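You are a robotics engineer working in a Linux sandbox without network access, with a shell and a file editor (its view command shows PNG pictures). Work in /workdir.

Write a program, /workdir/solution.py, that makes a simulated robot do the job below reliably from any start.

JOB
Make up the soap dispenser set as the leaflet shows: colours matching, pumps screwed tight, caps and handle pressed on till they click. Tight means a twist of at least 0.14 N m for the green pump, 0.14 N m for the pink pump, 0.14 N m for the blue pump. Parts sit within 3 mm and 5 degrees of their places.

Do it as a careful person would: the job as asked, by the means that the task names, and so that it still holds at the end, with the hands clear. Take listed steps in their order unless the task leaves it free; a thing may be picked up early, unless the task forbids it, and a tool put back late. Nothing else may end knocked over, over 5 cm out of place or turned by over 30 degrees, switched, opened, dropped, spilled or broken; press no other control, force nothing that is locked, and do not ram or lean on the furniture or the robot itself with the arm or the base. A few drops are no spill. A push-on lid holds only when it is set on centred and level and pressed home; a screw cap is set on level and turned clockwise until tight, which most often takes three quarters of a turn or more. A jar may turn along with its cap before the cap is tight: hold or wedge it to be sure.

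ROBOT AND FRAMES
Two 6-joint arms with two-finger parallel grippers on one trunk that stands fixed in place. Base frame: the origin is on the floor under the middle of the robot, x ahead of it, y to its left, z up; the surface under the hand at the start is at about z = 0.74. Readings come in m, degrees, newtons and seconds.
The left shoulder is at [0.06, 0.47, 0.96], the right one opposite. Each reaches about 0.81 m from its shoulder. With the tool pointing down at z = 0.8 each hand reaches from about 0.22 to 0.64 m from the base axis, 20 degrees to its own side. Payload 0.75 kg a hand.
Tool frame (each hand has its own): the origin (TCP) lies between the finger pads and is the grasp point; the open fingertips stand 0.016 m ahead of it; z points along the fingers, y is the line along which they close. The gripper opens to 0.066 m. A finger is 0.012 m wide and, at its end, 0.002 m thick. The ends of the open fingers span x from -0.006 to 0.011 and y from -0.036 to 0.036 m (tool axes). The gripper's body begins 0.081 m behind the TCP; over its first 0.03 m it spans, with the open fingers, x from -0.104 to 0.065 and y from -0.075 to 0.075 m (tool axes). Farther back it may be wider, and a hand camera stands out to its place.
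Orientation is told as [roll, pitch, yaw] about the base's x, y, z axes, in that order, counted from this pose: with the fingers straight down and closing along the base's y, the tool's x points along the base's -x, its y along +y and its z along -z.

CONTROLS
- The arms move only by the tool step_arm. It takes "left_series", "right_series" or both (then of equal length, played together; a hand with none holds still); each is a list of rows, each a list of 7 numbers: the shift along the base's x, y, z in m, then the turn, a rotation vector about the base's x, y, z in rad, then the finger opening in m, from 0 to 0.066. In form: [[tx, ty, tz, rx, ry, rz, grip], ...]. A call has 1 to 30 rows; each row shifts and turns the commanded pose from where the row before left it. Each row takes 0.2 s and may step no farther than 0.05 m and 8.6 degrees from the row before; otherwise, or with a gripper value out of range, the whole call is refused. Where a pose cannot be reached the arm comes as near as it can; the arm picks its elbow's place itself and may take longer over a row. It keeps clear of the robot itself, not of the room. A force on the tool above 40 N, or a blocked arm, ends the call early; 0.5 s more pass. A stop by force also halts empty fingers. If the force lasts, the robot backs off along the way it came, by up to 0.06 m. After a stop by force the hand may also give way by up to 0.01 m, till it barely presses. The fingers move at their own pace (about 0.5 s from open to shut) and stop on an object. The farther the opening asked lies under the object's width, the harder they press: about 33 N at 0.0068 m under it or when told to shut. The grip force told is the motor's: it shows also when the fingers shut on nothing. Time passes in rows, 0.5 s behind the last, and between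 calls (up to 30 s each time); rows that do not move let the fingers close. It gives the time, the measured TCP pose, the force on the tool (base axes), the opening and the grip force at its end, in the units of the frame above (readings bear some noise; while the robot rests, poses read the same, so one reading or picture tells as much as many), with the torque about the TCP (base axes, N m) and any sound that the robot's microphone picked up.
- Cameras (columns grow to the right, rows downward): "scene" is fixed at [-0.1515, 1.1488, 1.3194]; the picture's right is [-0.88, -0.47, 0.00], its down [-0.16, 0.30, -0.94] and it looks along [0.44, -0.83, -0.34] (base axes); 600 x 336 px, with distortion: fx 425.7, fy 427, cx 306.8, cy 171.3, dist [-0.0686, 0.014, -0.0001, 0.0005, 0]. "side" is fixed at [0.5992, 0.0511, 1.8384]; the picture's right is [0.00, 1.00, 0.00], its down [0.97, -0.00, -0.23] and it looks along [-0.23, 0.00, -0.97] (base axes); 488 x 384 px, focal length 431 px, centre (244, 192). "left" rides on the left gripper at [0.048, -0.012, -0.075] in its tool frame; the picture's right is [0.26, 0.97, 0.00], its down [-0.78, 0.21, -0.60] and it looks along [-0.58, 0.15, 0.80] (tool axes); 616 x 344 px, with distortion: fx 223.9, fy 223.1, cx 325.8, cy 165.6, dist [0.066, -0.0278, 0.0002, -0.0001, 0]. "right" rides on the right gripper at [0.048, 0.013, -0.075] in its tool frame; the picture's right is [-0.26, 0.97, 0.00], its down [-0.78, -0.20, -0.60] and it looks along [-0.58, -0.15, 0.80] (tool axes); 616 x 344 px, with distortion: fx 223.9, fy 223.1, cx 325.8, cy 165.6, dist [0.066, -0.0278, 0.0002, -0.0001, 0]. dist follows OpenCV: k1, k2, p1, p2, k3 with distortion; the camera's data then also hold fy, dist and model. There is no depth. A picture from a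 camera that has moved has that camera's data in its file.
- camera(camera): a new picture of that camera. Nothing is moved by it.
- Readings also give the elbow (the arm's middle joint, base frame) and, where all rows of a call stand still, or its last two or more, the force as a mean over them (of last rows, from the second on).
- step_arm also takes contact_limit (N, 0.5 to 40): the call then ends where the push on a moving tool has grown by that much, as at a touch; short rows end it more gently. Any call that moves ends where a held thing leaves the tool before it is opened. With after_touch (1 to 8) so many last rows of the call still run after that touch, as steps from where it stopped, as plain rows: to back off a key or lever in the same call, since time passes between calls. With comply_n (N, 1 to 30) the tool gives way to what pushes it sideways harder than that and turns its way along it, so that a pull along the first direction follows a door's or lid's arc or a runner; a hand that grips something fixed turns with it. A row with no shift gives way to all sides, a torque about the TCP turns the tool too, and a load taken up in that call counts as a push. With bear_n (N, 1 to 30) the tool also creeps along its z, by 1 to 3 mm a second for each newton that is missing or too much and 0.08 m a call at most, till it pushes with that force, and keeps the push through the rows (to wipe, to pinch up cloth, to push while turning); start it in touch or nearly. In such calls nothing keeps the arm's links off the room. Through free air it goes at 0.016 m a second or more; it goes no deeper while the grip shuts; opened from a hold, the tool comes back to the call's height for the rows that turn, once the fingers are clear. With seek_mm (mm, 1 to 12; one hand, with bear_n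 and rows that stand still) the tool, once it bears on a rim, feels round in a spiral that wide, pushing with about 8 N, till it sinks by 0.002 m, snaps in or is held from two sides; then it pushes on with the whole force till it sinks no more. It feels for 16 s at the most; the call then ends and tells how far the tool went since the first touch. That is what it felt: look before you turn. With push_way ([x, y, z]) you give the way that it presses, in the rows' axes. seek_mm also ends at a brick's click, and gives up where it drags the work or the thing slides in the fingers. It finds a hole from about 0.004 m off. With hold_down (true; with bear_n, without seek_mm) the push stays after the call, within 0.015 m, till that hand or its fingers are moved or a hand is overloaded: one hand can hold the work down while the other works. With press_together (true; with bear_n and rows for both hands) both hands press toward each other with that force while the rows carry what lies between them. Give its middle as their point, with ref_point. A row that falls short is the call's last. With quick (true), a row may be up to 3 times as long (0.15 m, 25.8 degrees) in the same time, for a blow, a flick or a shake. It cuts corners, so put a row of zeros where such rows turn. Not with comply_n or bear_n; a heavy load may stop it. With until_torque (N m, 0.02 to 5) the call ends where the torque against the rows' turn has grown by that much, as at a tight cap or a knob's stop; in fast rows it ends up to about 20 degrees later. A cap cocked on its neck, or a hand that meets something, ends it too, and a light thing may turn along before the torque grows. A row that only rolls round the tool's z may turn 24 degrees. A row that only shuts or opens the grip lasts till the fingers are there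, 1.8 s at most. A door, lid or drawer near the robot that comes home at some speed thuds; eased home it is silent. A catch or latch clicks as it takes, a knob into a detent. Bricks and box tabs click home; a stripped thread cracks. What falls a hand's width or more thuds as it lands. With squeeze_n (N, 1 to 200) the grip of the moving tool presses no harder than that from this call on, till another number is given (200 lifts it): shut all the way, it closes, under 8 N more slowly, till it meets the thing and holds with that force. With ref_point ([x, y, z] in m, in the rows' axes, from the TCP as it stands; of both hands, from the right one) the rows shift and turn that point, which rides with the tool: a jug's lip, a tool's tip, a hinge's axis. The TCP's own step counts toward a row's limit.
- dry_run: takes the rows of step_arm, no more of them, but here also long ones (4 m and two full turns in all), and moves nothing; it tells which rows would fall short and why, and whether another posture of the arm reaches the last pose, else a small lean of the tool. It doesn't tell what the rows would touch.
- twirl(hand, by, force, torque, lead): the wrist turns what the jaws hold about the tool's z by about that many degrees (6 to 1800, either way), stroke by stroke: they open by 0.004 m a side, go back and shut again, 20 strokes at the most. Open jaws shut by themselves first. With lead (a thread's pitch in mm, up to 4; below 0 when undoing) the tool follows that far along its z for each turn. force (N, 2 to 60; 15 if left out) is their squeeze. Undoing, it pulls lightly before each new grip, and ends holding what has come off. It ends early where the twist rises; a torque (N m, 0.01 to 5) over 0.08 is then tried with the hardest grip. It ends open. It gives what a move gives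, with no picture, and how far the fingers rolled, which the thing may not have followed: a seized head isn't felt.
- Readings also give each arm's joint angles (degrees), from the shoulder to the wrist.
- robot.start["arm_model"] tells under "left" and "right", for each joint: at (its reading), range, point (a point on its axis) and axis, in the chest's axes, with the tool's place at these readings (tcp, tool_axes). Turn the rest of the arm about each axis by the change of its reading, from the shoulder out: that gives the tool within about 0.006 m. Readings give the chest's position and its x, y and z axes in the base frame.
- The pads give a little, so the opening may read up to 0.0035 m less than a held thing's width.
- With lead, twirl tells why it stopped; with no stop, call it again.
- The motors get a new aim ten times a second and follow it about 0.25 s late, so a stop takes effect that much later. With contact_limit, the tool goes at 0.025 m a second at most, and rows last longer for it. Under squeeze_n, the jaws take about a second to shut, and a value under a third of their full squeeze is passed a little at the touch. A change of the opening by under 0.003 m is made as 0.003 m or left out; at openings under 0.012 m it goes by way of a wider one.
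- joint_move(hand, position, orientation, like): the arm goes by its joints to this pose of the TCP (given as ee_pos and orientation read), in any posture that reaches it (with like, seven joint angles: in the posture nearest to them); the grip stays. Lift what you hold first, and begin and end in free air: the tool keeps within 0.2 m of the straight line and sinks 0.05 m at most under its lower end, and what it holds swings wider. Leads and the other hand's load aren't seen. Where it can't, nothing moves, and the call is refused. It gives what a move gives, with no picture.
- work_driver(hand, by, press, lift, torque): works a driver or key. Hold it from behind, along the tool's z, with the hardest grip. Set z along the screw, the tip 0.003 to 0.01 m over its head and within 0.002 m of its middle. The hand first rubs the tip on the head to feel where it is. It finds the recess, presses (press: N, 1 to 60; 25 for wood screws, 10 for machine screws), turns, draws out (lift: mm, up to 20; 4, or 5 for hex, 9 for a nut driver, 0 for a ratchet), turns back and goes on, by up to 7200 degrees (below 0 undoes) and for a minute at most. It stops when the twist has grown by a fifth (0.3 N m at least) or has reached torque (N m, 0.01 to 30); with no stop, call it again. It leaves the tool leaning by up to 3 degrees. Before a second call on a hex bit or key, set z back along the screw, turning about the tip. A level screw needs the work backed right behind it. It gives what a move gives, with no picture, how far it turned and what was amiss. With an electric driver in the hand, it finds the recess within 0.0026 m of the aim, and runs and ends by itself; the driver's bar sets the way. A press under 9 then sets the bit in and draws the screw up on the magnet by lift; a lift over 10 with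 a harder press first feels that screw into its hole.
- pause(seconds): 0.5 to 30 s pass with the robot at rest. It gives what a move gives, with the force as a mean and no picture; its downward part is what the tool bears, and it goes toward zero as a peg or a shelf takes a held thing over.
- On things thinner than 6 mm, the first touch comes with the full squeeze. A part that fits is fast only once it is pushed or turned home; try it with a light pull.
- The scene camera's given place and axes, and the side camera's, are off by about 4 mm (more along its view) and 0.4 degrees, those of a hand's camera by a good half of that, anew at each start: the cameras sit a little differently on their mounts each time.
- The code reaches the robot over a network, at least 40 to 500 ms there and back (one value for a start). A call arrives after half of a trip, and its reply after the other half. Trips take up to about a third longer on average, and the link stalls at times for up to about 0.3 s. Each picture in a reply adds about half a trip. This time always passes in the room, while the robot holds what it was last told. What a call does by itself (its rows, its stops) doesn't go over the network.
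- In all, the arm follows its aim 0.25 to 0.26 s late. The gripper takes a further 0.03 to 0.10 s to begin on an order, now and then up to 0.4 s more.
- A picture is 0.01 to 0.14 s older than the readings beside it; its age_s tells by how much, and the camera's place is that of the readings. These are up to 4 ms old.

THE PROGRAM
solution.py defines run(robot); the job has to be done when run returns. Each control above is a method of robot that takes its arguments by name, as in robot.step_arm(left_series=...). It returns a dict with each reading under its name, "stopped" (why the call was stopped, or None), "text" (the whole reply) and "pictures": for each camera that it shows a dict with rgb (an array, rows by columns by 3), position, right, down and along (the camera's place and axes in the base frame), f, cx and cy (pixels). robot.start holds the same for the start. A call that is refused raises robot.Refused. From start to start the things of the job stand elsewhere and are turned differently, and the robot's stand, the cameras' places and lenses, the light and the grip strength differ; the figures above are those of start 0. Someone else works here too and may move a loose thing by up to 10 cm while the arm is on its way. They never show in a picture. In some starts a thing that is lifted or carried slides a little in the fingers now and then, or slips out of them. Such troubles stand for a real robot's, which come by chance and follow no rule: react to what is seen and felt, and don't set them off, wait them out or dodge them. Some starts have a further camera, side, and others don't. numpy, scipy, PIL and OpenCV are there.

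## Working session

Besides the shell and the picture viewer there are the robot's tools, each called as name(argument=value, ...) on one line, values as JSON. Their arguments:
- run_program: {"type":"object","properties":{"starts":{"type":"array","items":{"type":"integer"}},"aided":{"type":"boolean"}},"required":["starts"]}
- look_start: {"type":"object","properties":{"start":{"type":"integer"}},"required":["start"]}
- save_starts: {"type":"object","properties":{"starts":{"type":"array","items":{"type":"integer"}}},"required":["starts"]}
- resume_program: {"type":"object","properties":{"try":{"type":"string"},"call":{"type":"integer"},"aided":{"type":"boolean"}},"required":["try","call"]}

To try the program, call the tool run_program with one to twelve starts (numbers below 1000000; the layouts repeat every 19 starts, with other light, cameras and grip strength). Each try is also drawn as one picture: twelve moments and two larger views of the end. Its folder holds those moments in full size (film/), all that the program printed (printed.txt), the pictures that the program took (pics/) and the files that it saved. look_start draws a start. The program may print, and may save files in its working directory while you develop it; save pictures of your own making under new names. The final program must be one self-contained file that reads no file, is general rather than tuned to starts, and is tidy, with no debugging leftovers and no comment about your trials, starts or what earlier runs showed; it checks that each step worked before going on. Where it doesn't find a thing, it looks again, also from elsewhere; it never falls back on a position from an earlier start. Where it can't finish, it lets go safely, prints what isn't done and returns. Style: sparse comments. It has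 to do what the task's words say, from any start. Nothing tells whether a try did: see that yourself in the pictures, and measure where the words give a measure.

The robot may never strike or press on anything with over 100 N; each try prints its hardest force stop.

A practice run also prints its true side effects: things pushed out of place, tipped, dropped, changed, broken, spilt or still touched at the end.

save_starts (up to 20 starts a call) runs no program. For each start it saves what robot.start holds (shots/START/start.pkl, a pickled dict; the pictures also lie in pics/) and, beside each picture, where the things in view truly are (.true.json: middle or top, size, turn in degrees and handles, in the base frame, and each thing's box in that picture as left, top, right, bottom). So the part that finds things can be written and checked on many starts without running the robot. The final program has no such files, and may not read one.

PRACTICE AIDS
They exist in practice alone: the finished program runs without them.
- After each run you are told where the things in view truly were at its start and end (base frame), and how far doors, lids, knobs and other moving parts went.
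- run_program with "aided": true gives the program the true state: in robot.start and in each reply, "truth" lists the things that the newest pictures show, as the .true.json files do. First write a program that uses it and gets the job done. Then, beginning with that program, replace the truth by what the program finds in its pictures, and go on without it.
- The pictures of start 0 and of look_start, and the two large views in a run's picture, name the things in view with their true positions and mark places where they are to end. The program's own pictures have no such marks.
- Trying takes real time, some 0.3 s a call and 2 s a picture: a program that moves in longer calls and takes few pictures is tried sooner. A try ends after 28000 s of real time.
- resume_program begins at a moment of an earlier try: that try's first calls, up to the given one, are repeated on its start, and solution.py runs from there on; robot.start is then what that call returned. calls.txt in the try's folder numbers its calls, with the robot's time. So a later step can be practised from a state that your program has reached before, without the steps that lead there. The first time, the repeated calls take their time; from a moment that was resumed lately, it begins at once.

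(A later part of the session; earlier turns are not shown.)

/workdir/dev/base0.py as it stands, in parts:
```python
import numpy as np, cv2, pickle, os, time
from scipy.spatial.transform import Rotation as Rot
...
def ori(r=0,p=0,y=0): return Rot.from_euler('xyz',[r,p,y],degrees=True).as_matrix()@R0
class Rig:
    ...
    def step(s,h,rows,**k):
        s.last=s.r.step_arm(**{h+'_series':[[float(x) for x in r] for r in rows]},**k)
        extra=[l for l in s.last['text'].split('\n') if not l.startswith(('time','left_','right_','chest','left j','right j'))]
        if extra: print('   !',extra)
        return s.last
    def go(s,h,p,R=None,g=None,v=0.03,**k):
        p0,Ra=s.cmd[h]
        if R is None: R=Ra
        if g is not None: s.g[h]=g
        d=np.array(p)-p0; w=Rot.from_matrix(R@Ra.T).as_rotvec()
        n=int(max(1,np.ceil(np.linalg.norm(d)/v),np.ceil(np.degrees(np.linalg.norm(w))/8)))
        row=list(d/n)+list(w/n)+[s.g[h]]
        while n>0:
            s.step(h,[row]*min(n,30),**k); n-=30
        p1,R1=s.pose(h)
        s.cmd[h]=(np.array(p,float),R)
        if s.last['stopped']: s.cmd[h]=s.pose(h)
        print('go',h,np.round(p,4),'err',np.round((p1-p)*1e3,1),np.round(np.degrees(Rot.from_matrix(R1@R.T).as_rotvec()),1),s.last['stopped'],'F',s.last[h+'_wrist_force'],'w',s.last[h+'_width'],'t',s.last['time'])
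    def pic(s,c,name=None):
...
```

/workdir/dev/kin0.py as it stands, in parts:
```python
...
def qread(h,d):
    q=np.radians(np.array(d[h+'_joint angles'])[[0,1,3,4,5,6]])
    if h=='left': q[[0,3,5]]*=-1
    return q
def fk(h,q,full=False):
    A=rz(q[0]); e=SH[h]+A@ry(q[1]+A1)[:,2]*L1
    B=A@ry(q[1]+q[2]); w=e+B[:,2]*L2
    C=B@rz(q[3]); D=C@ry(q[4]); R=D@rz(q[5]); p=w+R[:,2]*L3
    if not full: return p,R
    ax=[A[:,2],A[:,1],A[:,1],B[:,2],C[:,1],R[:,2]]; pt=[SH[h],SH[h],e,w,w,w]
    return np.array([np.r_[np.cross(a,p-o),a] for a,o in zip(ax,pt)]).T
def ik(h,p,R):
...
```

```bash
cd /workdir; cat dev/base0.py dev/kin0.py > k0.py; cat > t2.py <<'E'
from k0 import *
np.set_printoptions(linewidth=200,suppress=True,precision=2)
for s in (2,11):
    st,log=pickle.load(open(f'runs/005_start{s}/log.pkl','rb'))
    E=[];D={'left':[],'right':[]}
    for h,cmd,d in log:
        q=qread(h,d); p,R=fk(h,q)
        E.append(np.r_[(np.array(d[h+'_ee_pos'])-p)*1e3,np.degrees(Rot.from_matrix(ori(*d[h+'_orientation'])@R.T).as_rotvec())])
        qc=ik(h,*cmd); tau=fk(h,q,True).T@np.r_[d[h+'_wrist_force'],d[h+'_wrist_torque']]
        D[h].append(np.r_[np.degrees(qc),np.degrees(q),tau])
    print('fk err',np.mean(E,0),np.std(E,0))
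    for h in D:
        A=np.array(D[h]); e=A[:,6:12]-A[:,:6]
        print(h,'min',e.min(0),'max',e.max(0))
        for j in range(6):
            c=np.polyfit(np.radians(e[:,j]),A[:,12+j],1); print('  j',j,'kp',c.round(2),'res',np.std(np.polyval(c,np.radians(e[:,j]))-A[:,12+j]).round(3),'zero at',np.degrees(-c[1]/c[0]).round(2))
    if s==2:
        A=np.array(D['left'])[20:]
        for j in range(6):
            B=A[j*14:j*14+15]
            print(j,'cmd',B[:,j]-A[0,j]); print('  got',B[:,6+j]-A[0,j]); print('  tau',B[:,12+j])
E
python3 t2.py
```

```text
fk err [ 0.04  0.01  0.07  0.01 -0.05  0.02] [0.23 0.19 0.32 0.06 0.05 0.05]
left min [-0.62 -1.19 -2.1  -1.48 -1.05 -2.52] max [0.77 1.43 1.93 2.3  2.42 0.7 ]
  j 0 kp [ 2.29 -0.03] res 0.256 zero at 0.84
  j 1 kp [17.38  0.1 ] res 0.489 zero at -0.35
  j 2 kp [32.12 -0.1 ] res 1.058 zero at 0.18
  j 3 kp [ 1.4  -0.06] res 0.106 zero at 2.42
  j 4 kp [10.57  0.09] res 0.743 zero at -0.49
  j 5 kp [ 1.49 -0.  ] res 0.042 zero at 0.19
right min [-0.46 -0.86 -1.58 -2.02 -0.71 -1.03] max [0.72 1.36 1.65 1.08 1.81 1.74]
  j 0 kp [-8.06  0.14] res 0.423 zero at 1.01
  j 1 kp [2.26 0.37] res 0.501 zero at -9.27
  j 2 kp [39.75  0.69] res 1.197 zero at -1.0
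  j 3 kp [ 2.76 -0.04] res 0.159 zero at 0.81
  j 4 kp [7.64 0.44] res 0.896 zero at -3.32
  j 5 kp [ 1.75 -0.  ] res 0.066 zero at 0.04
0 cmd [ 0.   0.5  1.   1.5  2.   3.   2.5  2.   1.5  1.   0.5  0.  -1.  -0.5  0. ]
  got [ 0.2  0.1  0.6  1.   1.5  2.6  2.6  2.2  1.7  1.1  0.5  0.2 -1.  -1.  -0.5]
  tau [ 0.1  -0.22 -0.28 -0.17 -0.07 -0.25 -0.12  0.18  0.17  0.3   0.51 -0.21  0.09 -0.07 -0.13]
1 cmd [ 0.   0.5  1.   1.5  2.   3.   2.5  2.   1.5  1.   0.5  0.  -1.  -0.5  0. ]
  got [-0.51 -0.01  0.39  0.69  0.99  2.29  2.29  2.29  2.29  1.59  1.09  0.69 -0.41 -0.41 -0.41]
  tau [ 0.21  0.05  0.61 -0.29 -1.01  0.08  0.6   0.25  0.94  0.28  0.42  0.74  0.31  0.1  -0.6 ]
2 cmd [ 0.   0.5  1.   1.5  2.   3.   2.5  2.   1.5  1.   0.5  0.  -1.  -0.5  0. ]
  got [0.52 0.92 1.42 1.62 2.12 3.12 3.02 3.02 2.62 1.82 1.32 0.82 0.12 0.12 0.22]
  tau [-0.35 -1.45 -0.42 -0.77 -0.84 -1.04  0.67  1.49  1.26  1.54  1.54  1.81  0.81 -0.24 -1.02]
3 cmd [ 0.   0.5  1.   1.5  2.   3.   2.5  2.   1.5  1.   0.5  0.  -1.  -0.5  0. ]
  got [ 0.1  0.4  0.9  1.3  2.   3.   2.8  2.5  2.2  1.8  1.2  0.5 -0.4 -0.5 -0.2]
  tau [ 0.01 -0.03 -0.1  -0.16 -0.24 -0.01 -0.23 -0.07 -0.04  0.04  0.04  0.08 -0.09 -0.07 -0.1 ]
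4 cmd [ 0.   0.5  1.   1.5  2.   3.   2.5  2.   1.5  1.   0.5  0.  -1.  -0.5  0. ]
  got [ 0.09  0.19  0.99  1.49  1.89  3.09  2.99  2.09  1.19  0.99  0.19  0.19 -0.81 -0.41 -0.31]
  tau [-0.09 -0.5   0.24  0.1  -0.02  0.55  0.9   0.14 -0.78  0.01 -0.67  0.9   0.34  0.71 -0.27]
5 cmd [ 0.   0.5  1.   1.5  2.   3.   2.5  2.   1.5  1.   0.5  0.  -1.  -0.5  0. ]
  got [-0.1  0.1  0.4  1.2  1.5  2.8  2.6  2.4  1.6  1.5  1.1  0.3 -0.7 -0.8 -0.6]
  tau [ 0.   -0.03 -0.04 -0.05 -0.03 -0.07  0.06  0.02  0.09  0.06  0.09  0.02  0.04  0.06 -0.05]
fk err [ 0.02 -0.04 -0.03  0.   -0.03  0.02] [0.24 0.22 0.27 0.05 0.05 0.06]
left min [-0.65 -1.19 -0.9  -1.58 -1.35 -2.42] max [0.64 1.46 2.43 2.2  1.72 0.7 ]
  j 0 kp [-11.36  -0.02] res 0.28 zero at -0.1
  j 1 kp [4.83 0.1 ] res 0.477 zero at -1.21
  j 2 kp [66.6  -0.66] res 0.979 zero at 0.57
  j 3 kp [ 3.07 -0.01] res 0.116 zero at 0.18
  j 4 kp [6.61 0.12] res 0.761 zero at -1.01
  j 5 kp [ 1.34 -0.01] res 0.045 zero at 0.23
right min [-0.97 -0.94 -1.68 -2.08 -0.71 -1.13] max [0.68 1.46 1.43 1.35 2.01 1.74]
  j 0 kp [16.95  0.16] res 0.408 zero at -0.53
  j 1 kp [2.85 0.35] res 0.463 zero at -7.11
  j 2 kp [23.07  0.93] res 1.224 zero at -2.31
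  j 3 kp [ 0.84 -0.04] res 0.161 zero at 2.57
  j 4 kp [11.8   0.49] res 0.832 zero at -2.39
  j 5 kp [0.22 0.01] res 0.059 zero at -3.77
```

```bash
cd /workdir; sed -i "s/^import numpy as np, cv2, pickle, os, time/import numpy as np, cv2, pickle, os, time, builtins\ndef log_(*a): builtins.print(*a,file=open('log.txt','a'))/; s/        print('go'/        log_('go'/; s/if extra: print(/if extra: log_(/" dev/base0.py; cat dev/base0.py dev/kin0.py > solution.py; cat >> solution.py <<'E'
def run(robot):
    g=Rig(robot); rng=np.random.default_rng(1); log=[]
    def go(h,p,R,**k):
        g.go(h,p,R,**k); log.append((h,g.cmd[h],{k:v for k,v in g.last.items() if k!='truth'}))
    go('right',[0.3,-0.42,1.08],ori())
    h='left'; p=np.array([.33,0.02,0.93]); go(h,p,ori())
    for ax in (2,0,1):
        for sg in (-1,1):
            for i in range(16):
                p=p.copy(); p[ax]+=sg*0.0015; go(h,p,ori())
    for i in range(12):
        p=p+[0,0,0.05]; go(h,p,ori(),v=.01)
        p=p-[0,0,0.05]; go(h,p,ori(),v=.01)
    for i in range(3):
        g.last=robot.pause(seconds=2); log.append((h,g.cmd[h],{k:v for k,v in g.last.items() if k!='truth'}))
    print(g.last['text'])
    print(robot.dry_run(left_series=[[0.5,0,0,0,0,0,0.066]])['text'])
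    print(robot.dry_run(left_series=[[0.0,0,0,0,0,0,0.066]])['text'])
    pickle.dump((robot.start,log),open('log.pkl','wb'))
E
cat > t3.py <<'E'
from k0 import *
import sys
np.set_printoptions(linewidth=200,suppress=True,precision=2)
st,log=pickle.load(open(sys.argv[1]+'/log.pkl','rb'))
A=[]
for h,cmd,d in log:
    q=ik(h,np.array(d[h+'_ee_pos']),ori(*d[h+'_orientation'])); qc=ik(h,*cmd)
    A.append(np.r_[np.degrees(qc),np.degrees(q),cmd[0]*1e3,np.array(d[h+'_ee_pos'])*1e3,d[h+'_wrist_force'],d[h+'_wrist_torque']])
A=np.array(A)
import matplotlib; matplotlib.use('Agg'); import matplotlib.pyplot as plt
f,ax=plt.subplots(6,2,figsize=(16,12))
for j in range(6): ax[j,0].plot(A[:97,j],'.-'); ax[j,0].plot(A[:97,6+j],'.-'); ax[j,0].grid()
for j in range(3): ax[j,1].plot(A[:,15+j]-A[:,12+j],'.-'); ax[j,1].grid()
ax[3,1].plot(A[:,18:21]);ax[4,1].plot(A[:,21:24]); ax[5,1].plot(A[:,6:12]-A[:,:6])
plt.tight_layout(); plt.savefig('m1.png',dpi=90)
E
python3 -c "import matplotlib; print(matplotlib.__version__)"; pip list 2>/dev/null | head -60; which gcc g++
```

```text
Traceback (most recent call last):
  File "<string>", line 1, in <module>
    import matplotlib; print(matplotlib.__version__)
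    ^^^^^^^^^^^^^^^^^
ModuleNotFoundError: No module named 'matplotlib'
which: no gcc in (/usr/local/sbin:/usr/local/bin:/usr/sbin:/usr/bin:/sbin:/bin)
which: no g++ in (/usr/local/sbin:/usr/local/bin:/usr/sbin:/usr/bin:/sbin:/bin)
```

run_program(starts=[2], aided=true)

```text
start 2: the program ran to its end; ended at 156 s after 127 calls; force stops 0; side effects: none; picture: runs/006_start2/film.png
truly, at the start (base frame, m): green bottle middle [0.346, 0.172, 0.802], turned 30.0 degrees; pink bottle middle [0.539, 0.214, 0.802], turned -51.0 degrees; blue bottle middle [0.439, 0.083, 0.802], turned -61.0 degrees; price ticket middle [0.46, 0.0, 0.77], turned -90.0 degrees; green pump middle [0.42, -0.22, 0.823], turned -90.0 degrees; green cap middle [0.31, -0.363, 0.767], turned 85.0 degrees; pink pump middle [0.42, -0.295, 0.823], turned -90.0 degrees; pink cap middle [0.513, -0.121, 0.767], turned -81.0 degrees; blue pump middle [0.42, -0.37, 0.823], turned -90.0 degrees; blue cap middle [0.499, -0.252, 0.767], turned -84.0 degrees; carrying handle middle [0.455, 0.25, 0.843], turned -90.0 degrees; bottle carrier middle [0.304, -0.02, 0.766], turned -90.0 degrees; pump board middle [0.385, -0.02, 0.788], turned -90.0 degrees; leaflet middle [0.704, -0.007, 0.873], turned -90.0 degrees
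truly, at the end (base frame, m): green bottle middle [0.346, 0.172, 0.802], turned 30.0 degrees; pink bottle middle [0.539, 0.214, 0.802], turned -51.0 degrees; blue bottle middle [0.439, 0.083, 0.802], turned -61.0 degrees; price ticket middle [0.46, 0.0, 0.77], turned -90.0 degrees; green pump middle [0.42, -0.22, 0.823], turned -90.0 degrees; green cap middle [0.31, -0.363, 0.767], turned 85.0 degrees; pink pump middle [0.42, -0.295, 0.823], turned -90.0 degrees; pink cap middle [0.513, -0.121, 0.767], turned -81.0 degrees; blue pump middle [0.42, -0.37, 0.823], turned -90.0 degrees; blue cap middle [0.499, -0.252, 0.767], turned -84.0 degrees; carrying handle middle [0.455, 0.25, 0.843], turned -90.0 degrees; bottle carrier middle [0.304, -0.02, 0.766], turned -90.0 degrees; pump board middle [0.385, -0.02, 0.788], turned -90.0 degrees; leaflet middle [0.704, -0.007, 0.873], turned -90.0 degrees
time: 155.3
left_ee_pos: [0.329, 0.0213, 0.9278]
left_orientation: [0.2, -0.2, 0.2]
left_wrist_force: [-0.9, 1.0, -0.2]
left_mean force: [-1.02, 1.69, -0.28]
left_wrist_torque: [0.0, -0.04, 0.02]
left_width: 0.066
left_gripper_force: 0.0
left_joint angles: [59.1, 36.4, 0.0, 61.0, -0.2, 82.6, 59.3]
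left_elbow: [0.1761, 0.276, 1.1662]
right_ee_pos: [0.3, -0.4196, 1.082]
right_orientation: [0.7, 0.2, -0.1]
right_wrist_force: [-0.2, 0.2, 0.4]
right_mean force: [-0.09, 0.05, -0.22]
right_wrist_torque: [-0.02, 0.03, -0.01]
right_width: 0.066
right_gripper_force: 0.1
right_joint angles: [11.3, -21.4, 0.0, 107.4, 0.8, 94.1, 11.4]
right_elbow: [0.007, -0.4809, 1.2608]
chest position: [-0.0001, 0.0003, 0.96]
chest axes: [[1.0, 0.0, 0.0], [0.0, 1.0, 0.0], [0.0, 0.0, 1.0]]
left hand would fall short: row 1 (row 1: the arm is stretched; short by 0.398 m and 0.0 degrees; no clear posture reaches the last pose from here)
every row is in reach
```

```bash
cd /workdir; cat > plot.py <<'E'
import numpy as np, cv2
COL=[(200,0,0),(0,120,255),(0,160,0),(0,0,220),(180,0,180),(0,0,0)]
def panel(Y,title='',W=760,H=170,x=None):
    Y=np.array(Y,float); Y=Y.reshape(len(Y),-1); im=np.full((H,W,3),255,np.uint8)
    x=np.arange(len(Y)) if x is None else np.array(x)
    lo,hi=np.nanmin(Y),np.nanmax(Y); hi+=1e-9
    for v in np.linspace(lo,hi,5):
        y=int(H-8-(v-lo)/(hi-lo)*(H-20)); cv2.line(im,(50,y),(W,y),(220,220,220)); cv2.putText(im,'%.2f'%v,(0,y+4),0,.38,(0,0,0))
    for k in range(Y.shape[1]):
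        P=np.c_[50+(x-x.min())/(np.ptp(x)+1e-9)*(W-55),H-8-(Y[:,k]-lo)/(hi-lo)*(H-20)].astype(np.int32)
        cv2.polylines(im,[P],False,COL[k%6],1,cv2.LINE_AA)
        for p in P: cv2.circle(im,tuple(int(v) for v in p),1,COL[k%6],-1)
    cv2.putText(im,title,(60,12),0,.45,(0,0,0)); return im
def grid(ps,cols,out):
    while len(ps)%cols: ps.append(ps[0]*0)
    cv2.imwrite(out,np.vstack([np.hstack(ps[i:i+cols]) for i in range(0,len(ps),cols)]))
E
sed -i '/^import matplotlib/,$d' t3.py; cat >> t3.py <<'E'
from plot import *
L=[panel(A[:97,[j,6+j]],'j%d'%j) for j in range(6)]
R=[panel(A[:,15+j]-A[:,12+j],'xyz'[j]) for j in range(3)]+[panel(A[:,18:21],'F'),panel(A[:,21:24],'T'),panel(A[:,6:12]-A[:,:6],'dq')]
grid([p for ab in zip(L,R) for p in ab],2,'m1.png')
E
python3 t3.py runs/006_start2
```

```text
(no output)
```

View /workdir/m1.png

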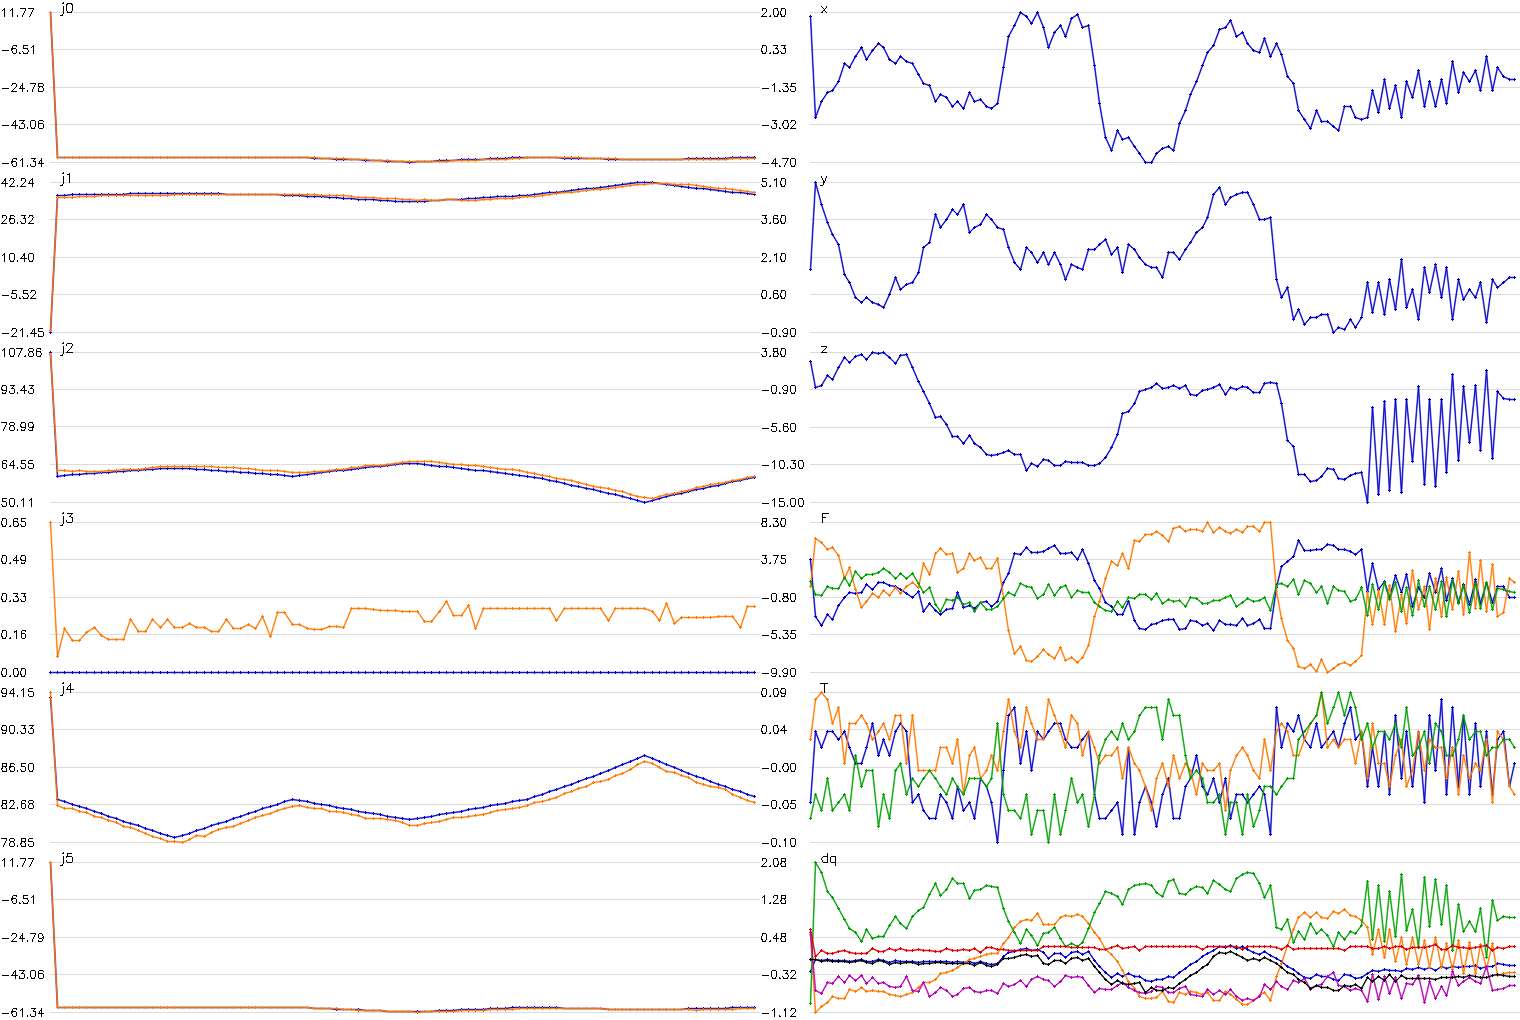

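```bash
cd /workdir
cat > v0.py <<'E'
from k0 import *
import glob
np.set_printoptions(linewidth=200,suppress=True,precision=2)
class Cam:
    def __init__(s,p):
        s.rgb=p['rgb']; s.p=np.array(p['position'],float); R=np.array([p['right'],p['down'],p['along']]).T
        u,_,v=np.linalg.svd(R); s.R=u@v; s.f=np.array([p['f'],p.get('fy',p['f'])]); s.c=np.array([p['cx'],p['cy']]); s.k=np.array(p.get('dist',[0]*5),float)
    def proj(s,X,R=None,p=None):
        Y=(X-(s.p if p is None else p))@(s.R if R is None else R)
        z=np.maximum(Y[:,2],1e-3); x,y=Y[:,0]/z,Y[:,1]/z; r=np.minimum(x*x+y*y,3.2); k=s.k
        d=1+k[0]*r+k[1]*r*r
        return np.c_[x*d+2*k[2]*x*y+k[3]*(r+2*x*x),y*d+k[2]*(r+2*y*y)+2*k[3]*x*y]*s.f+s.c
def load(f):
    r,d=pickle.load(open(f,'rb')); h=list(r['pictures'])[0]; c=Cam(r['pictures'][h]); c.h=h; c.d=d; c.truth=r.get('truth'); return c
def line(a,b,step=.004):
    a,b=np.array(a,float),np.array(b,float); n=max(1,int(np.linalg.norm(b-a)/step)); t=(np.arange(n)+.5)/n
    return a+t[:,None]*(b-a),np.tile((b-a)/np.linalg.norm(b-a),(n,1))
def circ(c,r,n=32):
    a=np.arange(n)*2*np.pi/n; return np.array(c)+r*np.c_[np.cos(a),np.sin(a),0*a],np.c_[-np.sin(a),np.cos(a),0*a]
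def rect(x0,x1,y0,y1,z,step=.004):
    P=[(x0,y0,z),(x1,y0,z),(x1,y1,z),(x0,y1,z)]; return [line(P[i],P[(i+1)%4],step) for i in range(4)]
def draw(c,X,sc=2,R=None,p=None,gain=1.6):
    im=cv2.resize(np.clip(c.rgb[:,:,::-1]*gain,0,255).astype(np.uint8),None,fx=sc,fy=sc,interpolation=cv2.INTER_CUBIC)
    for u in (c.proj(X,R,p)+.5)*sc-.5:
        if abs(u).max()<1e4: cv2.circle(im,(int(round(u[0])),int(round(u[1]))),1 if sc>2 else 0,(0,255,255),-1)
    return im
E
cat > t4.py <<'E'
from v0 import *
M=[circ([0,y,.783],.0265) for y in(-.06,0,.06)]+rect(-.031,.031,-.091,.091,.783)+rect(-.045,.033,-.108,.108,.754)+rect(-.105,.255,-.45,.45,.749,.01)
X=np.vstack([m[0] for m in M])+[.31,-.02,0]
ims=[draw(load(f'runs/005_start2/p{i:03d}.pkl'),X,1) for i in (1,2,3,4,5,6,21,22,23)]
cv2.imwrite('m1.png',np.vstack([np.hstack(ims[i*3:i*3+3]) for i in range(3)]))
E
python3 t4.py
```

```text
(no output)
```

View /workdir/m1.png

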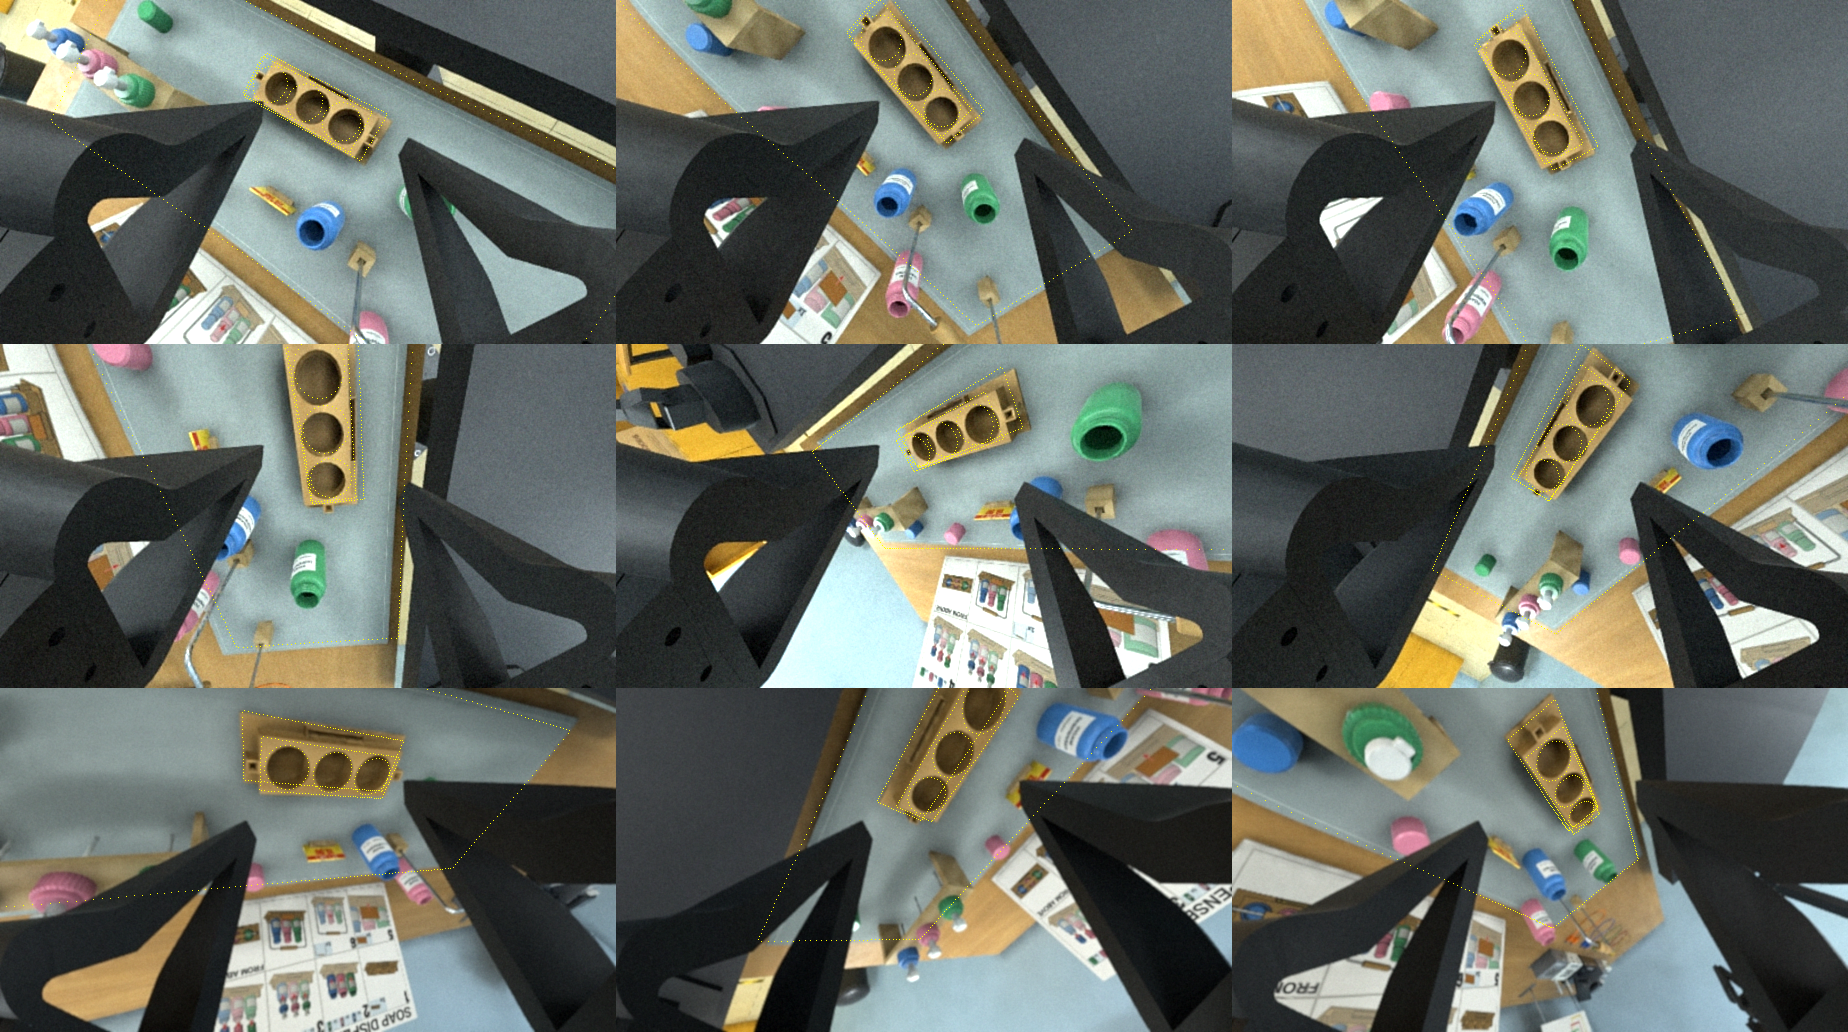

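```bash
cd /workdir; cat > dev/p1_kin.py <<'E'
"""Makes up the soap dispenser set: bottles, pumps, caps, price ticket, handle."""
import cv2
import numpy as np
from scipy.spatial.transform import Rotation
import pickle, time, os, sys  # DBG
np.set_printoptions(linewidth=200, suppress=True, precision=2)  # DBG
def dbg(*a): print(*a, file=open(os.environ.get('DBGLOG', 'log.txt'), 'a'))  # DBG

MM = 1e-3
DEG = np.pi / 180
EX, EY, EZ = np.eye(3)
OPEN = 0.066


class Trouble(Exception):
    """A step did not work out."""


# ---------------------------------------------------------------- poses

def rot(vector):
    return cv2.Rodrigues(np.asarray(vector, float))[0]


def rotvec(matrix):
    return Rotation.from_matrix(matrix[:3, :3]).as_rotvec()


def pose(position=(0, 0, 0), axes=None):
    T = np.eye(4)
    T[:3, 3] = position
    if axes is not None:
        T[:3, :3] = axes
    return T


def turn(axis, angle):
    return pose(axes=rot(np.asarray(axis) * angle))


def inv(T):
    return pose(-T[:3, :3].T @ T[:3, 3], T[:3, :3].T)


def apply(T, points):
    return np.asarray(points) @ T[:3, :3].T + T[:3, 3]


def nudge(T, twist):
    """Shift a pose and turn it about its own origin, both in the outer axes."""
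    return pose(T[:3, 3] + twist[:3], rot(twist[3:]) @ T[:3, :3])


def between(A, B):
    """The twist that nudges A onto B."""
    return np.r_[B[:3, 3] - A[:3, 3], rotvec(B[:3, :3] @ A[:3, :3].T)]


def raised(T, height):
    return pose(EZ * height) @ T


def norm(v):
    return np.linalg.norm(v, axis=-1)


def unit(v):
    return v / np.maximum(norm(v), 1e-12)[..., None]


def wrap(angle):
    return (angle + np.pi) % (2 * np.pi) - np.pi


def heading(T):
    return np.arctan2(T[1, 0] - T[0, 1], T[0, 0] + T[1, 1])


def lean(T):
    return np.arccos(np.clip(T[2, 2], -1, 1))


# ---------------------------------------------------------------- arms

DOWN = np.diag([-1.0, 1.0, -1.0])
JOINTS = [0, 1, 3, 4, 5, 6]
FRICTION_LAG = np.array([0.35, 0.88, 0.6, 0.4, 0.1, 0.4]) * DEG
STIFFNESS = np.array([43.0, 130.0, 110.0, 40.0, 37.0, 10.0])


def about_y(a):
    c, s = np.cos(a), np.sin(a)
    return np.array([[c, 0, s], [0, 1.0, 0], [-s, 0, c]])


def about_z(a):
    c, s = np.cos(a), np.sin(a)
    return np.array([[c, -s, 0], [s, c, 0], [0, 0, 1.0]])


class Chain:
    """Kinematics of one arm: waist, shoulder, elbow and a three-axis wrist."""

    def __init__(self, model, chest):
        points = apply(chest, model["point"])
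        self.shoulder = points[1]
        self.upper = norm(points[3] - points[1])
        self.fore = norm(points[5] - points[3])
        self.hand = norm(apply(chest, model["tcp"]) - points[5])
        rise = points[3] - points[1]
        outward = unit((points[5] - points[1])[:2])
        self.crook = np.arctan2(rise[:2] @ outward, rise[2]) - model["at"][1] * DEG
        self.low, self.high = np.array(model["range"])[JOINTS].T * DEG

    def frames(self, q):
        A = about_z(q[0])
        B = A @ about_y(q[1] + q[2])
        C = B @ about_z(q[3])
        R = C @ about_y(q[4]) @ about_z(q[5])
        elbow = self.shoulder + A @ about_y(q[1] + self.crook)[:, 2] * self.upper
        wrist = elbow + B[:, 2] * self.fore
        axes = np.array([A[:, 2], A[:, 1], A[:, 1], B[:, 2], C[:, 1], R[:, 2]])
        return pose(wrist + R[:, 2] * self.hand, R), elbow, wrist, axes

    def forward(self, q):
        return self.frames(q)[0]

    def jacobian(self, q):
        T, elbow, wrist, axes = self.frames(q)
        pivots = np.array([self.shoulder, self.shoulder, elbow, wrist, wrist, wrist])
        return np.vstack([np.cross(axes, T[:3, 3] - pivots).T, axes.T])

    def inverse(self, T, margin=0.0):
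        """Joint angles for a tool pose, or None where it is out of reach."""
        w = T[:3, 3] - T[:3, 2] * self.hand - self.shoulder
        c = (w @ w - self.upper ** 2 - self.fore ** 2) / (2 * self.upper * self.fore)
        if abs(c) > 0.995:
            return None
        bend = np.arccos(c)
        slope = np.arctan2(np.hypot(w[0], w[1]), w[2])
        slope -= np.arctan2(self.fore * np.sin(bend), self.upper + self.fore * c)
        waist = np.arctan2(w[1], w[0])
        M = (about_z(waist) @ about_y(slope + bend)).T @ T[:3, :3]
        q = np.array([waist, slope - self.crook, bend + self.crook, np.arctan2(M[1, 2], M[0, 2]),
                      np.arccos(np.clip(M[2, 2], -1, 1)), np.arctan2(M[2, 1], -M[2, 0])])
        if (q < self.low + margin).any() or (q > self.high - margin).any():
            return None
        return q
E
cat > dev/p2_arm.py <<'E'


class Link:
    """The line to the robot; keeps the newest readings."""

    def __init__(self, robot):
        self.robot = robot
        self.read = dict(robot.start)
        self.calls = 0  # DBG

    def call(self, name, **arguments):
        try:
            reply = getattr(self.robot, name)(**arguments)
        except self.robot.Refused as refusal:
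            raise Trouble(f"{name} was refused: {refusal}")
        self.read.update(reply)
        self.calls += 1  # DBG
        extra = [l for l in reply['text'].split('\n') if not l.startswith(('time', 'left_', 'right_', 'chest', 'left j', 'right j', 'taken'))]  # DBG
        if extra: dbg('   !', self.calls, extra)  # DBG
        pickle.dump((self.calls, name, arguments, reply), open('trace.pkl', 'ab'))  # DBG
        return reply


class Arm:
    """Moves one arm through joint angles, leading each joint by its friction lag."""

    def __init__(self, link, side):
        self.link, self.side = link, side
        chest = pose(link.read["chest position"], np.array(link.read["chest axes"]).T)
        self.chain = Chain(link.read["arm_model"][side], chest)
        self.opening = OPEN
        self.lag = np.zeros(6)
        self.load = np.zeros(6)

    def reading(self, name):
        return np.array(self.link.read[f"{self.side}_{name}"], float)

    @property
    def width(self):
        return float(self.reading("width"))

    @property
    def read_pose(self):
        axes = Rotation.from_euler("xyz", self.reading("orientation"), degrees=True).as_matrix()
        return pose(self.reading("ee_pos"), axes @ DOWN)

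    @property
    def q(self):
        q = self.reading("joint angles")[JOINTS] * DEG
        if self.side == "left":
            q[[0, 3, 5]] *= -1
        J = self.chain.jacobian(q)[:3]
        miss = self.reading("ee_pos") - self.chain.forward(q)[:3, 3]
        return q + J.T @ np.linalg.solve(J @ J.T + 1e-3 * np.eye(3), miss)

    def send(self, aims, **options):
        """Play commanded joint angles as rows; the first aim is the standing one."""
        poses = [self.chain.forward(q) for q in aims]
        rows = []
        for A, B in zip(poses, poses[1:]):
            step = between(A, B)
            parts = int(max(norm(step[:3]) / 0.049, norm(step[3:]) / (8.5 * DEG))) + 1
            rows += [[*map(float, step / parts), float(self.opening)]] * parts
        for first in range(0, len(rows), 30):
            reply = self.link.call("step_arm", **{f"{self.side}_series": rows[first:first + 30]}, **options)
            if reply["stopped"]:
                self.lag[:] = 0
                break
        return reply

    def follow(self, path, rest=1, **options):
        q = self.q
        aims = [q + self.lag + self.load]
        for target in path:
            share = np.clip((target - q) / (0.12 * DEG), -1, 1)
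            self.lag = self.lag + np.abs(share) * (np.sign(share) * FRICTION_LAG - self.lag)
            aims.append(target + self.lag + self.load)
            q = target
        return self.send(aims + aims[-1:] * rest, **options)

    def grip(self, opening, **options):
        self.opening = opening
        return self.send([self.q] * 3, **options)
E
cat > dev/x_common.py <<'E'

def ori(r=0,p=0,y=0): return Rotation.from_euler('xyz',[r,p,y],degrees=True).as_matrix()@DOWN
def goto(a,p,R,fix=1,v=.035):
    T=pose(p,R); A=a.read_pose; d=between(A,T); q1=a.chain.inverse(T,.03)
    if q1 is None: dbg('unreachable',p); return False
    n=int(max(norm(d[:3])/v,abs(q1-a.q).max()/(7*DEG)))+1
    path=[a.chain.inverse(nudge(A,d*t)) for t in np.arange(1,n+1)/n]
    if any(q is None for q in path) or abs(np.diff([a.q]+path,axis=0)).max()>.6: path=[a.q+(q1-a.q)*t for t in np.arange(1,n+1)/n]
    a.follow(path); es=[between(T,a.read_pose)]
    for i in range(fix): a.follow([q1]); es.append(between(T,a.read_pose))
    dbg('goto',a.side,np.array(p)*1e3,*[e[:3]*1e3 for e in es],es[-1][3:]/DEG); return True
E
cat dev/p1_kin.py dev/p2_arm.py dev/x_common.py > solution.py; cat >> solution.py <<'E'
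def run(robot):
    k=Link(robot); L=Arm(k,'left'); R=Arm(k,'right')
    pic=lambda a:k.call('camera',camera=a.side)
    def look(a,p,o,fix=2):
        if goto(a,p,ori(*o),fix): pic(a)
    # start 1
    goto(R,[.33,-.3,1.05],ori()); goto(L,[.33,.2,1.05],ori())
    for a,y in((L,.25),(R,-.3)):
        goto(a,[.5,y,1.15],ori(0,-65,0))
        for w in(.066,.045,.02,0): a.grip(w); pic(a)
        a.grip(.066)
    goto(R,[.35,-.06,1.05],ori(0,0,0))
    look(L,[.35,.14,1.15],(0,-65,-90))
    goto(R,[.35,-.06,1.05],ori(0,0,90)); pic(L)
    R.grip(0); pic(L)
    goto(R,[.35,-.06,1.05],ori(0,0,-90)); pic(L)
    R.grip(.066); pic(L)
    goto(R,[.33,-.3,1.05],ori())
    goto(L,[.33,.25,1.0],ori())
    look(L,[.32,.21,.86],(0,-60,-90)); look(L,[.32,.19,.89],(0,-60,-90));look(L,[.32,.17,.9],(0,-30,-90))
    look(L,[.33,.145,.89],(0,0,0))
    look(L,[.40,.145,.90],(0,-30,0));look(L,[.40,.2,.98],(0,-40,0)); look(L,[.44,.2,.98],(0,-40,0)); look(L,[.51,.2,.99],(0,0,0));look(L,[.505,.2,.97],(0,0,-90))
    goto(L,[.42,.07,1.0],ori()); look(L,[.42,.08,.82],(0,-20,0)); goto(L,[.36,.05,.9],ori())
    look(L,[.36,.03,.82],(0,0,-90));look(L,[.36,-.0,.86],(0,0,-90)); look(L,[.33,-.04,.83],(0,0,-90))
    goto(L,[.36,.05,1.0],ori());goto(L,[.3,.35,1.05],ori())
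    look(R,[.37,-.07,.86],(0,0,0));look(R,[.35,-.07,.82],(0,0,0));look(R,[.31,-.07,.82],(0,-35,0));look(R,[.36,-.16,.82],(0,0,90));look(R,[.36,-.18,.83],(0,-20,90));look(R,[.34,-.1,.83],(0,0,90))
    look(R,[.45,-.07,.82],(0,-35,20));look(R,[.48,-.09,.83],(0,-25,60))
    goto(R,[.36,-.2,.95],ori());look(R,[.31,-.262,.81],(0,0,0));look(R,[.27,-.29,.80],(0,-40,40))
    goto(R,[.36,-.34,.9],ori());look(R,[.41,-.345,.86],(0,-55,0));look(R,[.42,-.345,.90],(0,-55,0));look(R,[.43,-.345,.92],(0,-35,0));look(R,[.48,-.345,.92],(0,0,0));look(R,[.47,-.345,.98],(0,0,0))
E
```

```text
(no output)
```

run_program(starts=[1], aided=true)

```text
start 1: the program ran to its end; ended at 248 s after 166 calls; force stops 0; side effects: none; picture: runs/007_start1/film.png
truly, at the start (base frame, m): green bottle middle [0.492, 0.031, 0.802], turned 68.0 degrees; pink bottle middle [0.32, 0.145, 0.802], turned 23.0 degrees; blue bottle middle [0.435, 0.323, 0.802], turned 153.0 degrees; price ticket middle [0.51, -0.05, 0.77], turned -90.0 degrees; green pump middle [0.47, -0.27, 0.823], turned -90.0 degrees; green cap middle [0.301, -0.262, 0.767], turned 100.0 degrees; pink pump middle [0.47, -0.345, 0.823], turned -90.0 degrees; pink cap middle [0.378, -0.448, 0.767], turned 143.0 degrees; blue pump middle [0.47, -0.42, 0.823], turned -90.0 degrees; blue cap middle [0.572, -0.27, 0.767], turned -100.0 degrees; carrying handle middle [0.505, 0.2, 0.843], turned -90.0 degrees; bottle carrier middle [0.354, -0.07, 0.766], turned -90.0 degrees; pump board middle [0.435, -0.07, 0.788], turned -90.0 degrees
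truly, at the end (base frame, m): green bottle middle [0.492, 0.031, 0.802], turned 68.0 degrees; pink bottle middle [0.32, 0.145, 0.802], turned 23.0 degrees; blue bottle middle [0.435, 0.323, 0.802], turned 153.0 degrees; price ticket middle [0.51, -0.05, 0.77], turned -90.0 degrees; green pump middle [0.47, -0.27, 0.823], turned -90.0 degrees; green cap middle [0.301, -0.262, 0.767], turned 100.0 degrees; pink pump middle [0.47, -0.345, 0.823], turned -90.0 degrees; pink cap middle [0.378, -0.448, 0.767], turned 143.0 degrees; blue pump middle [0.47, -0.42, 0.823], turned -90.0 degrees; blue cap middle [0.572, -0.27, 0.767], turned -100.0 degrees; carrying handle middle [0.505, 0.2, 0.843], turned -90.0 degrees; pump board middle [0.435, -0.07, 0.788], turned -90.0 degrees; bottle carrier middle [0.354, -0.07, 0.766], turned -90.0 degrees; leaflet middle [0.776, -0.167, 0.873], turned -91.0 degrees
```

```bash
cd /workdir; cut -c1-150 runs/007_start1/log.txt | sed 's/  */ /g' | head -30; cat > tr.py <<'E'
import pickle,numpy as np
def trace(run):
    out=[]; f=open(f'{run}/trace.pkl','rb')
    while True:
        try: out.append(pickle.load(f))
        except EOFError: return out
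def pics(run):
    last={}; out=[]
    for n,name,a,r in trace(run):
        last.update(r)
        if name=='camera': out.append((a['camera'],r['pictures'][a['camera']],dict(last),n))
    return out
E
python3 -c "
from tr import *; import cv2
P=pics('runs/007_start1'); print(len(P))
def L(i):
    im=np.clip(P[i][1]['rgb'][:,:,::-1]*1.4,0,255).astype(np.uint8); cv2.putText(im,str(i),(3,15),0,.5,(0,255,255)); return im
ims=[L(i) for i in (0,2,3,4,6,7,8,9,10,11,12,13)]
cv2.imwrite('m1.png',np.vstack([np.hstack(ims[i*3:i*3+3]) for i in range(4)]))
"
```

```text
goto right [ 330. -300. 1050.] [-1.3 -3.5 2.2] [ 2.1 1. -3.3] [-0.4 0.3 -0.2]
goto left [ 330. 200. 1050.] [1.9 2.5 1.6] [-0.9 -0.9 0.1] [ 0.1 -0.3 -0.3]
goto left [ 500. 250. 1150.] [ 1. -1.1 -9.8] [-1.4 -2.9 7.5] [-0.29 -0.8 -0.14]
goto right [ 500. -300. 1150.] [-2.6 -1.2 -7.5] [0.5 1. 0.5] [ 0.21 -0.2 -0.25]
goto right [ 350. -60. 1050.] [ 0.9 0.5 -1.5] [-1.5 -0.4 1.8] [ 0.2 -0.2 0.1]
goto left [ 350. 140. 1150.] [ 4.2 2. -7.9] [-2.3 3.4 5.3] [-0.5 -2.1 -8.4] [ 0.09 0.76 -0.13]
goto right [ 350. -60. 1050.] [-0.5 0.8 -1.8] [ 1.4 -0.2 0.1] [-0.2 -0.1 0.1]
goto right [ 350. -60. 1050.] [-7.7 3.1 9.4] [ 7.4 -1.5 -10.2] [-1.1 0.01 -0.9 ]
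goto right [ 330. -300. 1050.] [-3. 0.3 7.9] [ 0.3 -2.1 1.8] [-0.6 -0.3 -0.2]
goto left [ 330. 250. 1000.] [-0.4 2.6 7.5] [-2.2 -0.6 3.4] [-0.6 -0. 0.3]
goto left [320. 210. 860.] [ 0.2 0.2 -0.1] [-0.6 -0.6 2.4] [ 0.7 0.2 -3.7] [ 0.4 0.66 -0.42]
goto left [320. 190. 890.] [1.5 1.3 1.1] [ 0.1 -0.5 -0.1] [-0.3 0.6 -0.5] [ 0.1 0.05 -0.19]
goto left [320. 170. 900.] [-1.8 -0.2 -1.9] [2.1 0.3 3.1] [-3.7 2.2 -5.8] [ 0.5 0.52 -0.1 ]
goto left [330. 145. 890.] [ 1.9 -1.6 1. ] [-0.7 0.2 2.9] [ 2.2 0. -3.2] [ 0.3 -0.3 -0.2]
goto left [400. 145. 900.] [-2.6 1.7 -2. ] [ 0.9 -1.9 0.5] [-0.9 2.2 1.4] [-0.43 0.1 0.05]
goto left [400. 200. 980.] [ 0.9 -3.6 2.7] [1.2 0.2 1.8] [-1.5 0.6 -1.6] [-0.77 0.5 -0.24]
goto left [440. 200. 980.] [ 2.7 0.6 -5.9] [-1.7 -1.4 4.9] [-0.5 0.3 -5.5] [0.54 0.6 0.15]
goto left [510. 200. 990.] [ 3.7 -1.5 0.8] [-1.6 -0.1 -0.6] [ 0.4 -0.4 0.3] [-0.7 0.4 0.3]
goto left [505. 200. 970.] [-1.7 1.1 0.7] [ 0.8 0.8 -0.9] [-0.6 0.2 -1.1] [0. 0. 0.3]
goto left [ 420. 70. 1000.] [-0.3 -4.9 -1.2] [2.7 3.4 1.3] [ 0.2 -0.1 0.2]
goto left [420. 80. 820.] [-6.5 5.6 -2. ] [ 2.6 -1.3 1.1] [-1.7 -0.8 1.3] [ 0.09 -0.3 -0.67]
goto left [360. 50. 900.] [ 0.8 -1.3 -1.5] [2. 2.6 1.1] [ 0.7 -0.4 -0.2]
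goto left [360. 30. 820.] [-0.6 -2.2 0.7] [-0.1 1.9 0.8] [-1.1 -0.2 -1. ] [-0.2 0.1 -0.1]
goto left [360. -0. 860.] [ 2.4 -1.3 -2.1] [-1.9 0.5 -0.3] [ 1.2 -0.4 -0.3] [-0.1 -0.5 -0.2]
goto left [330. -40. 830.] [-3.7 -1.6 1.9] [ 7.4 4.2 -0.3] [-5.1 -2.4 -0.3] [-0.1 0.6 -0.8]
goto left [ 360. 50. 1000.] [ 6. -1.6 3.5] [-3.3 -1.2 -0.1] [-0.5 0.7 -0.2]
goto left [ 300. 350. 1050.] [ 1.7 -2.9 9.3] [ 0.1 0.5 -0.8] [-0.5 0.2 0.1]
goto right [370. -70. 860.] [-0.7 -2. -9. ] [ 1.3 -1.4 -1.1] [-1.7 2.3 1.3] [0.6 0.3 0.3]
goto right [350. -70. 820.] [-1.5 -2.2 0.6] [ 0.6 0.4 -0.6] [ 0.9 0.1 -1.3] [-0.5 -0.7 0.5]
goto right [310. -70. 820.] [ 3.1 -2.2 2. ] [-0.2 1.1 0.6] [-0.5 1. 2.5] [ 0.33 -0.3 0.33]
40
```

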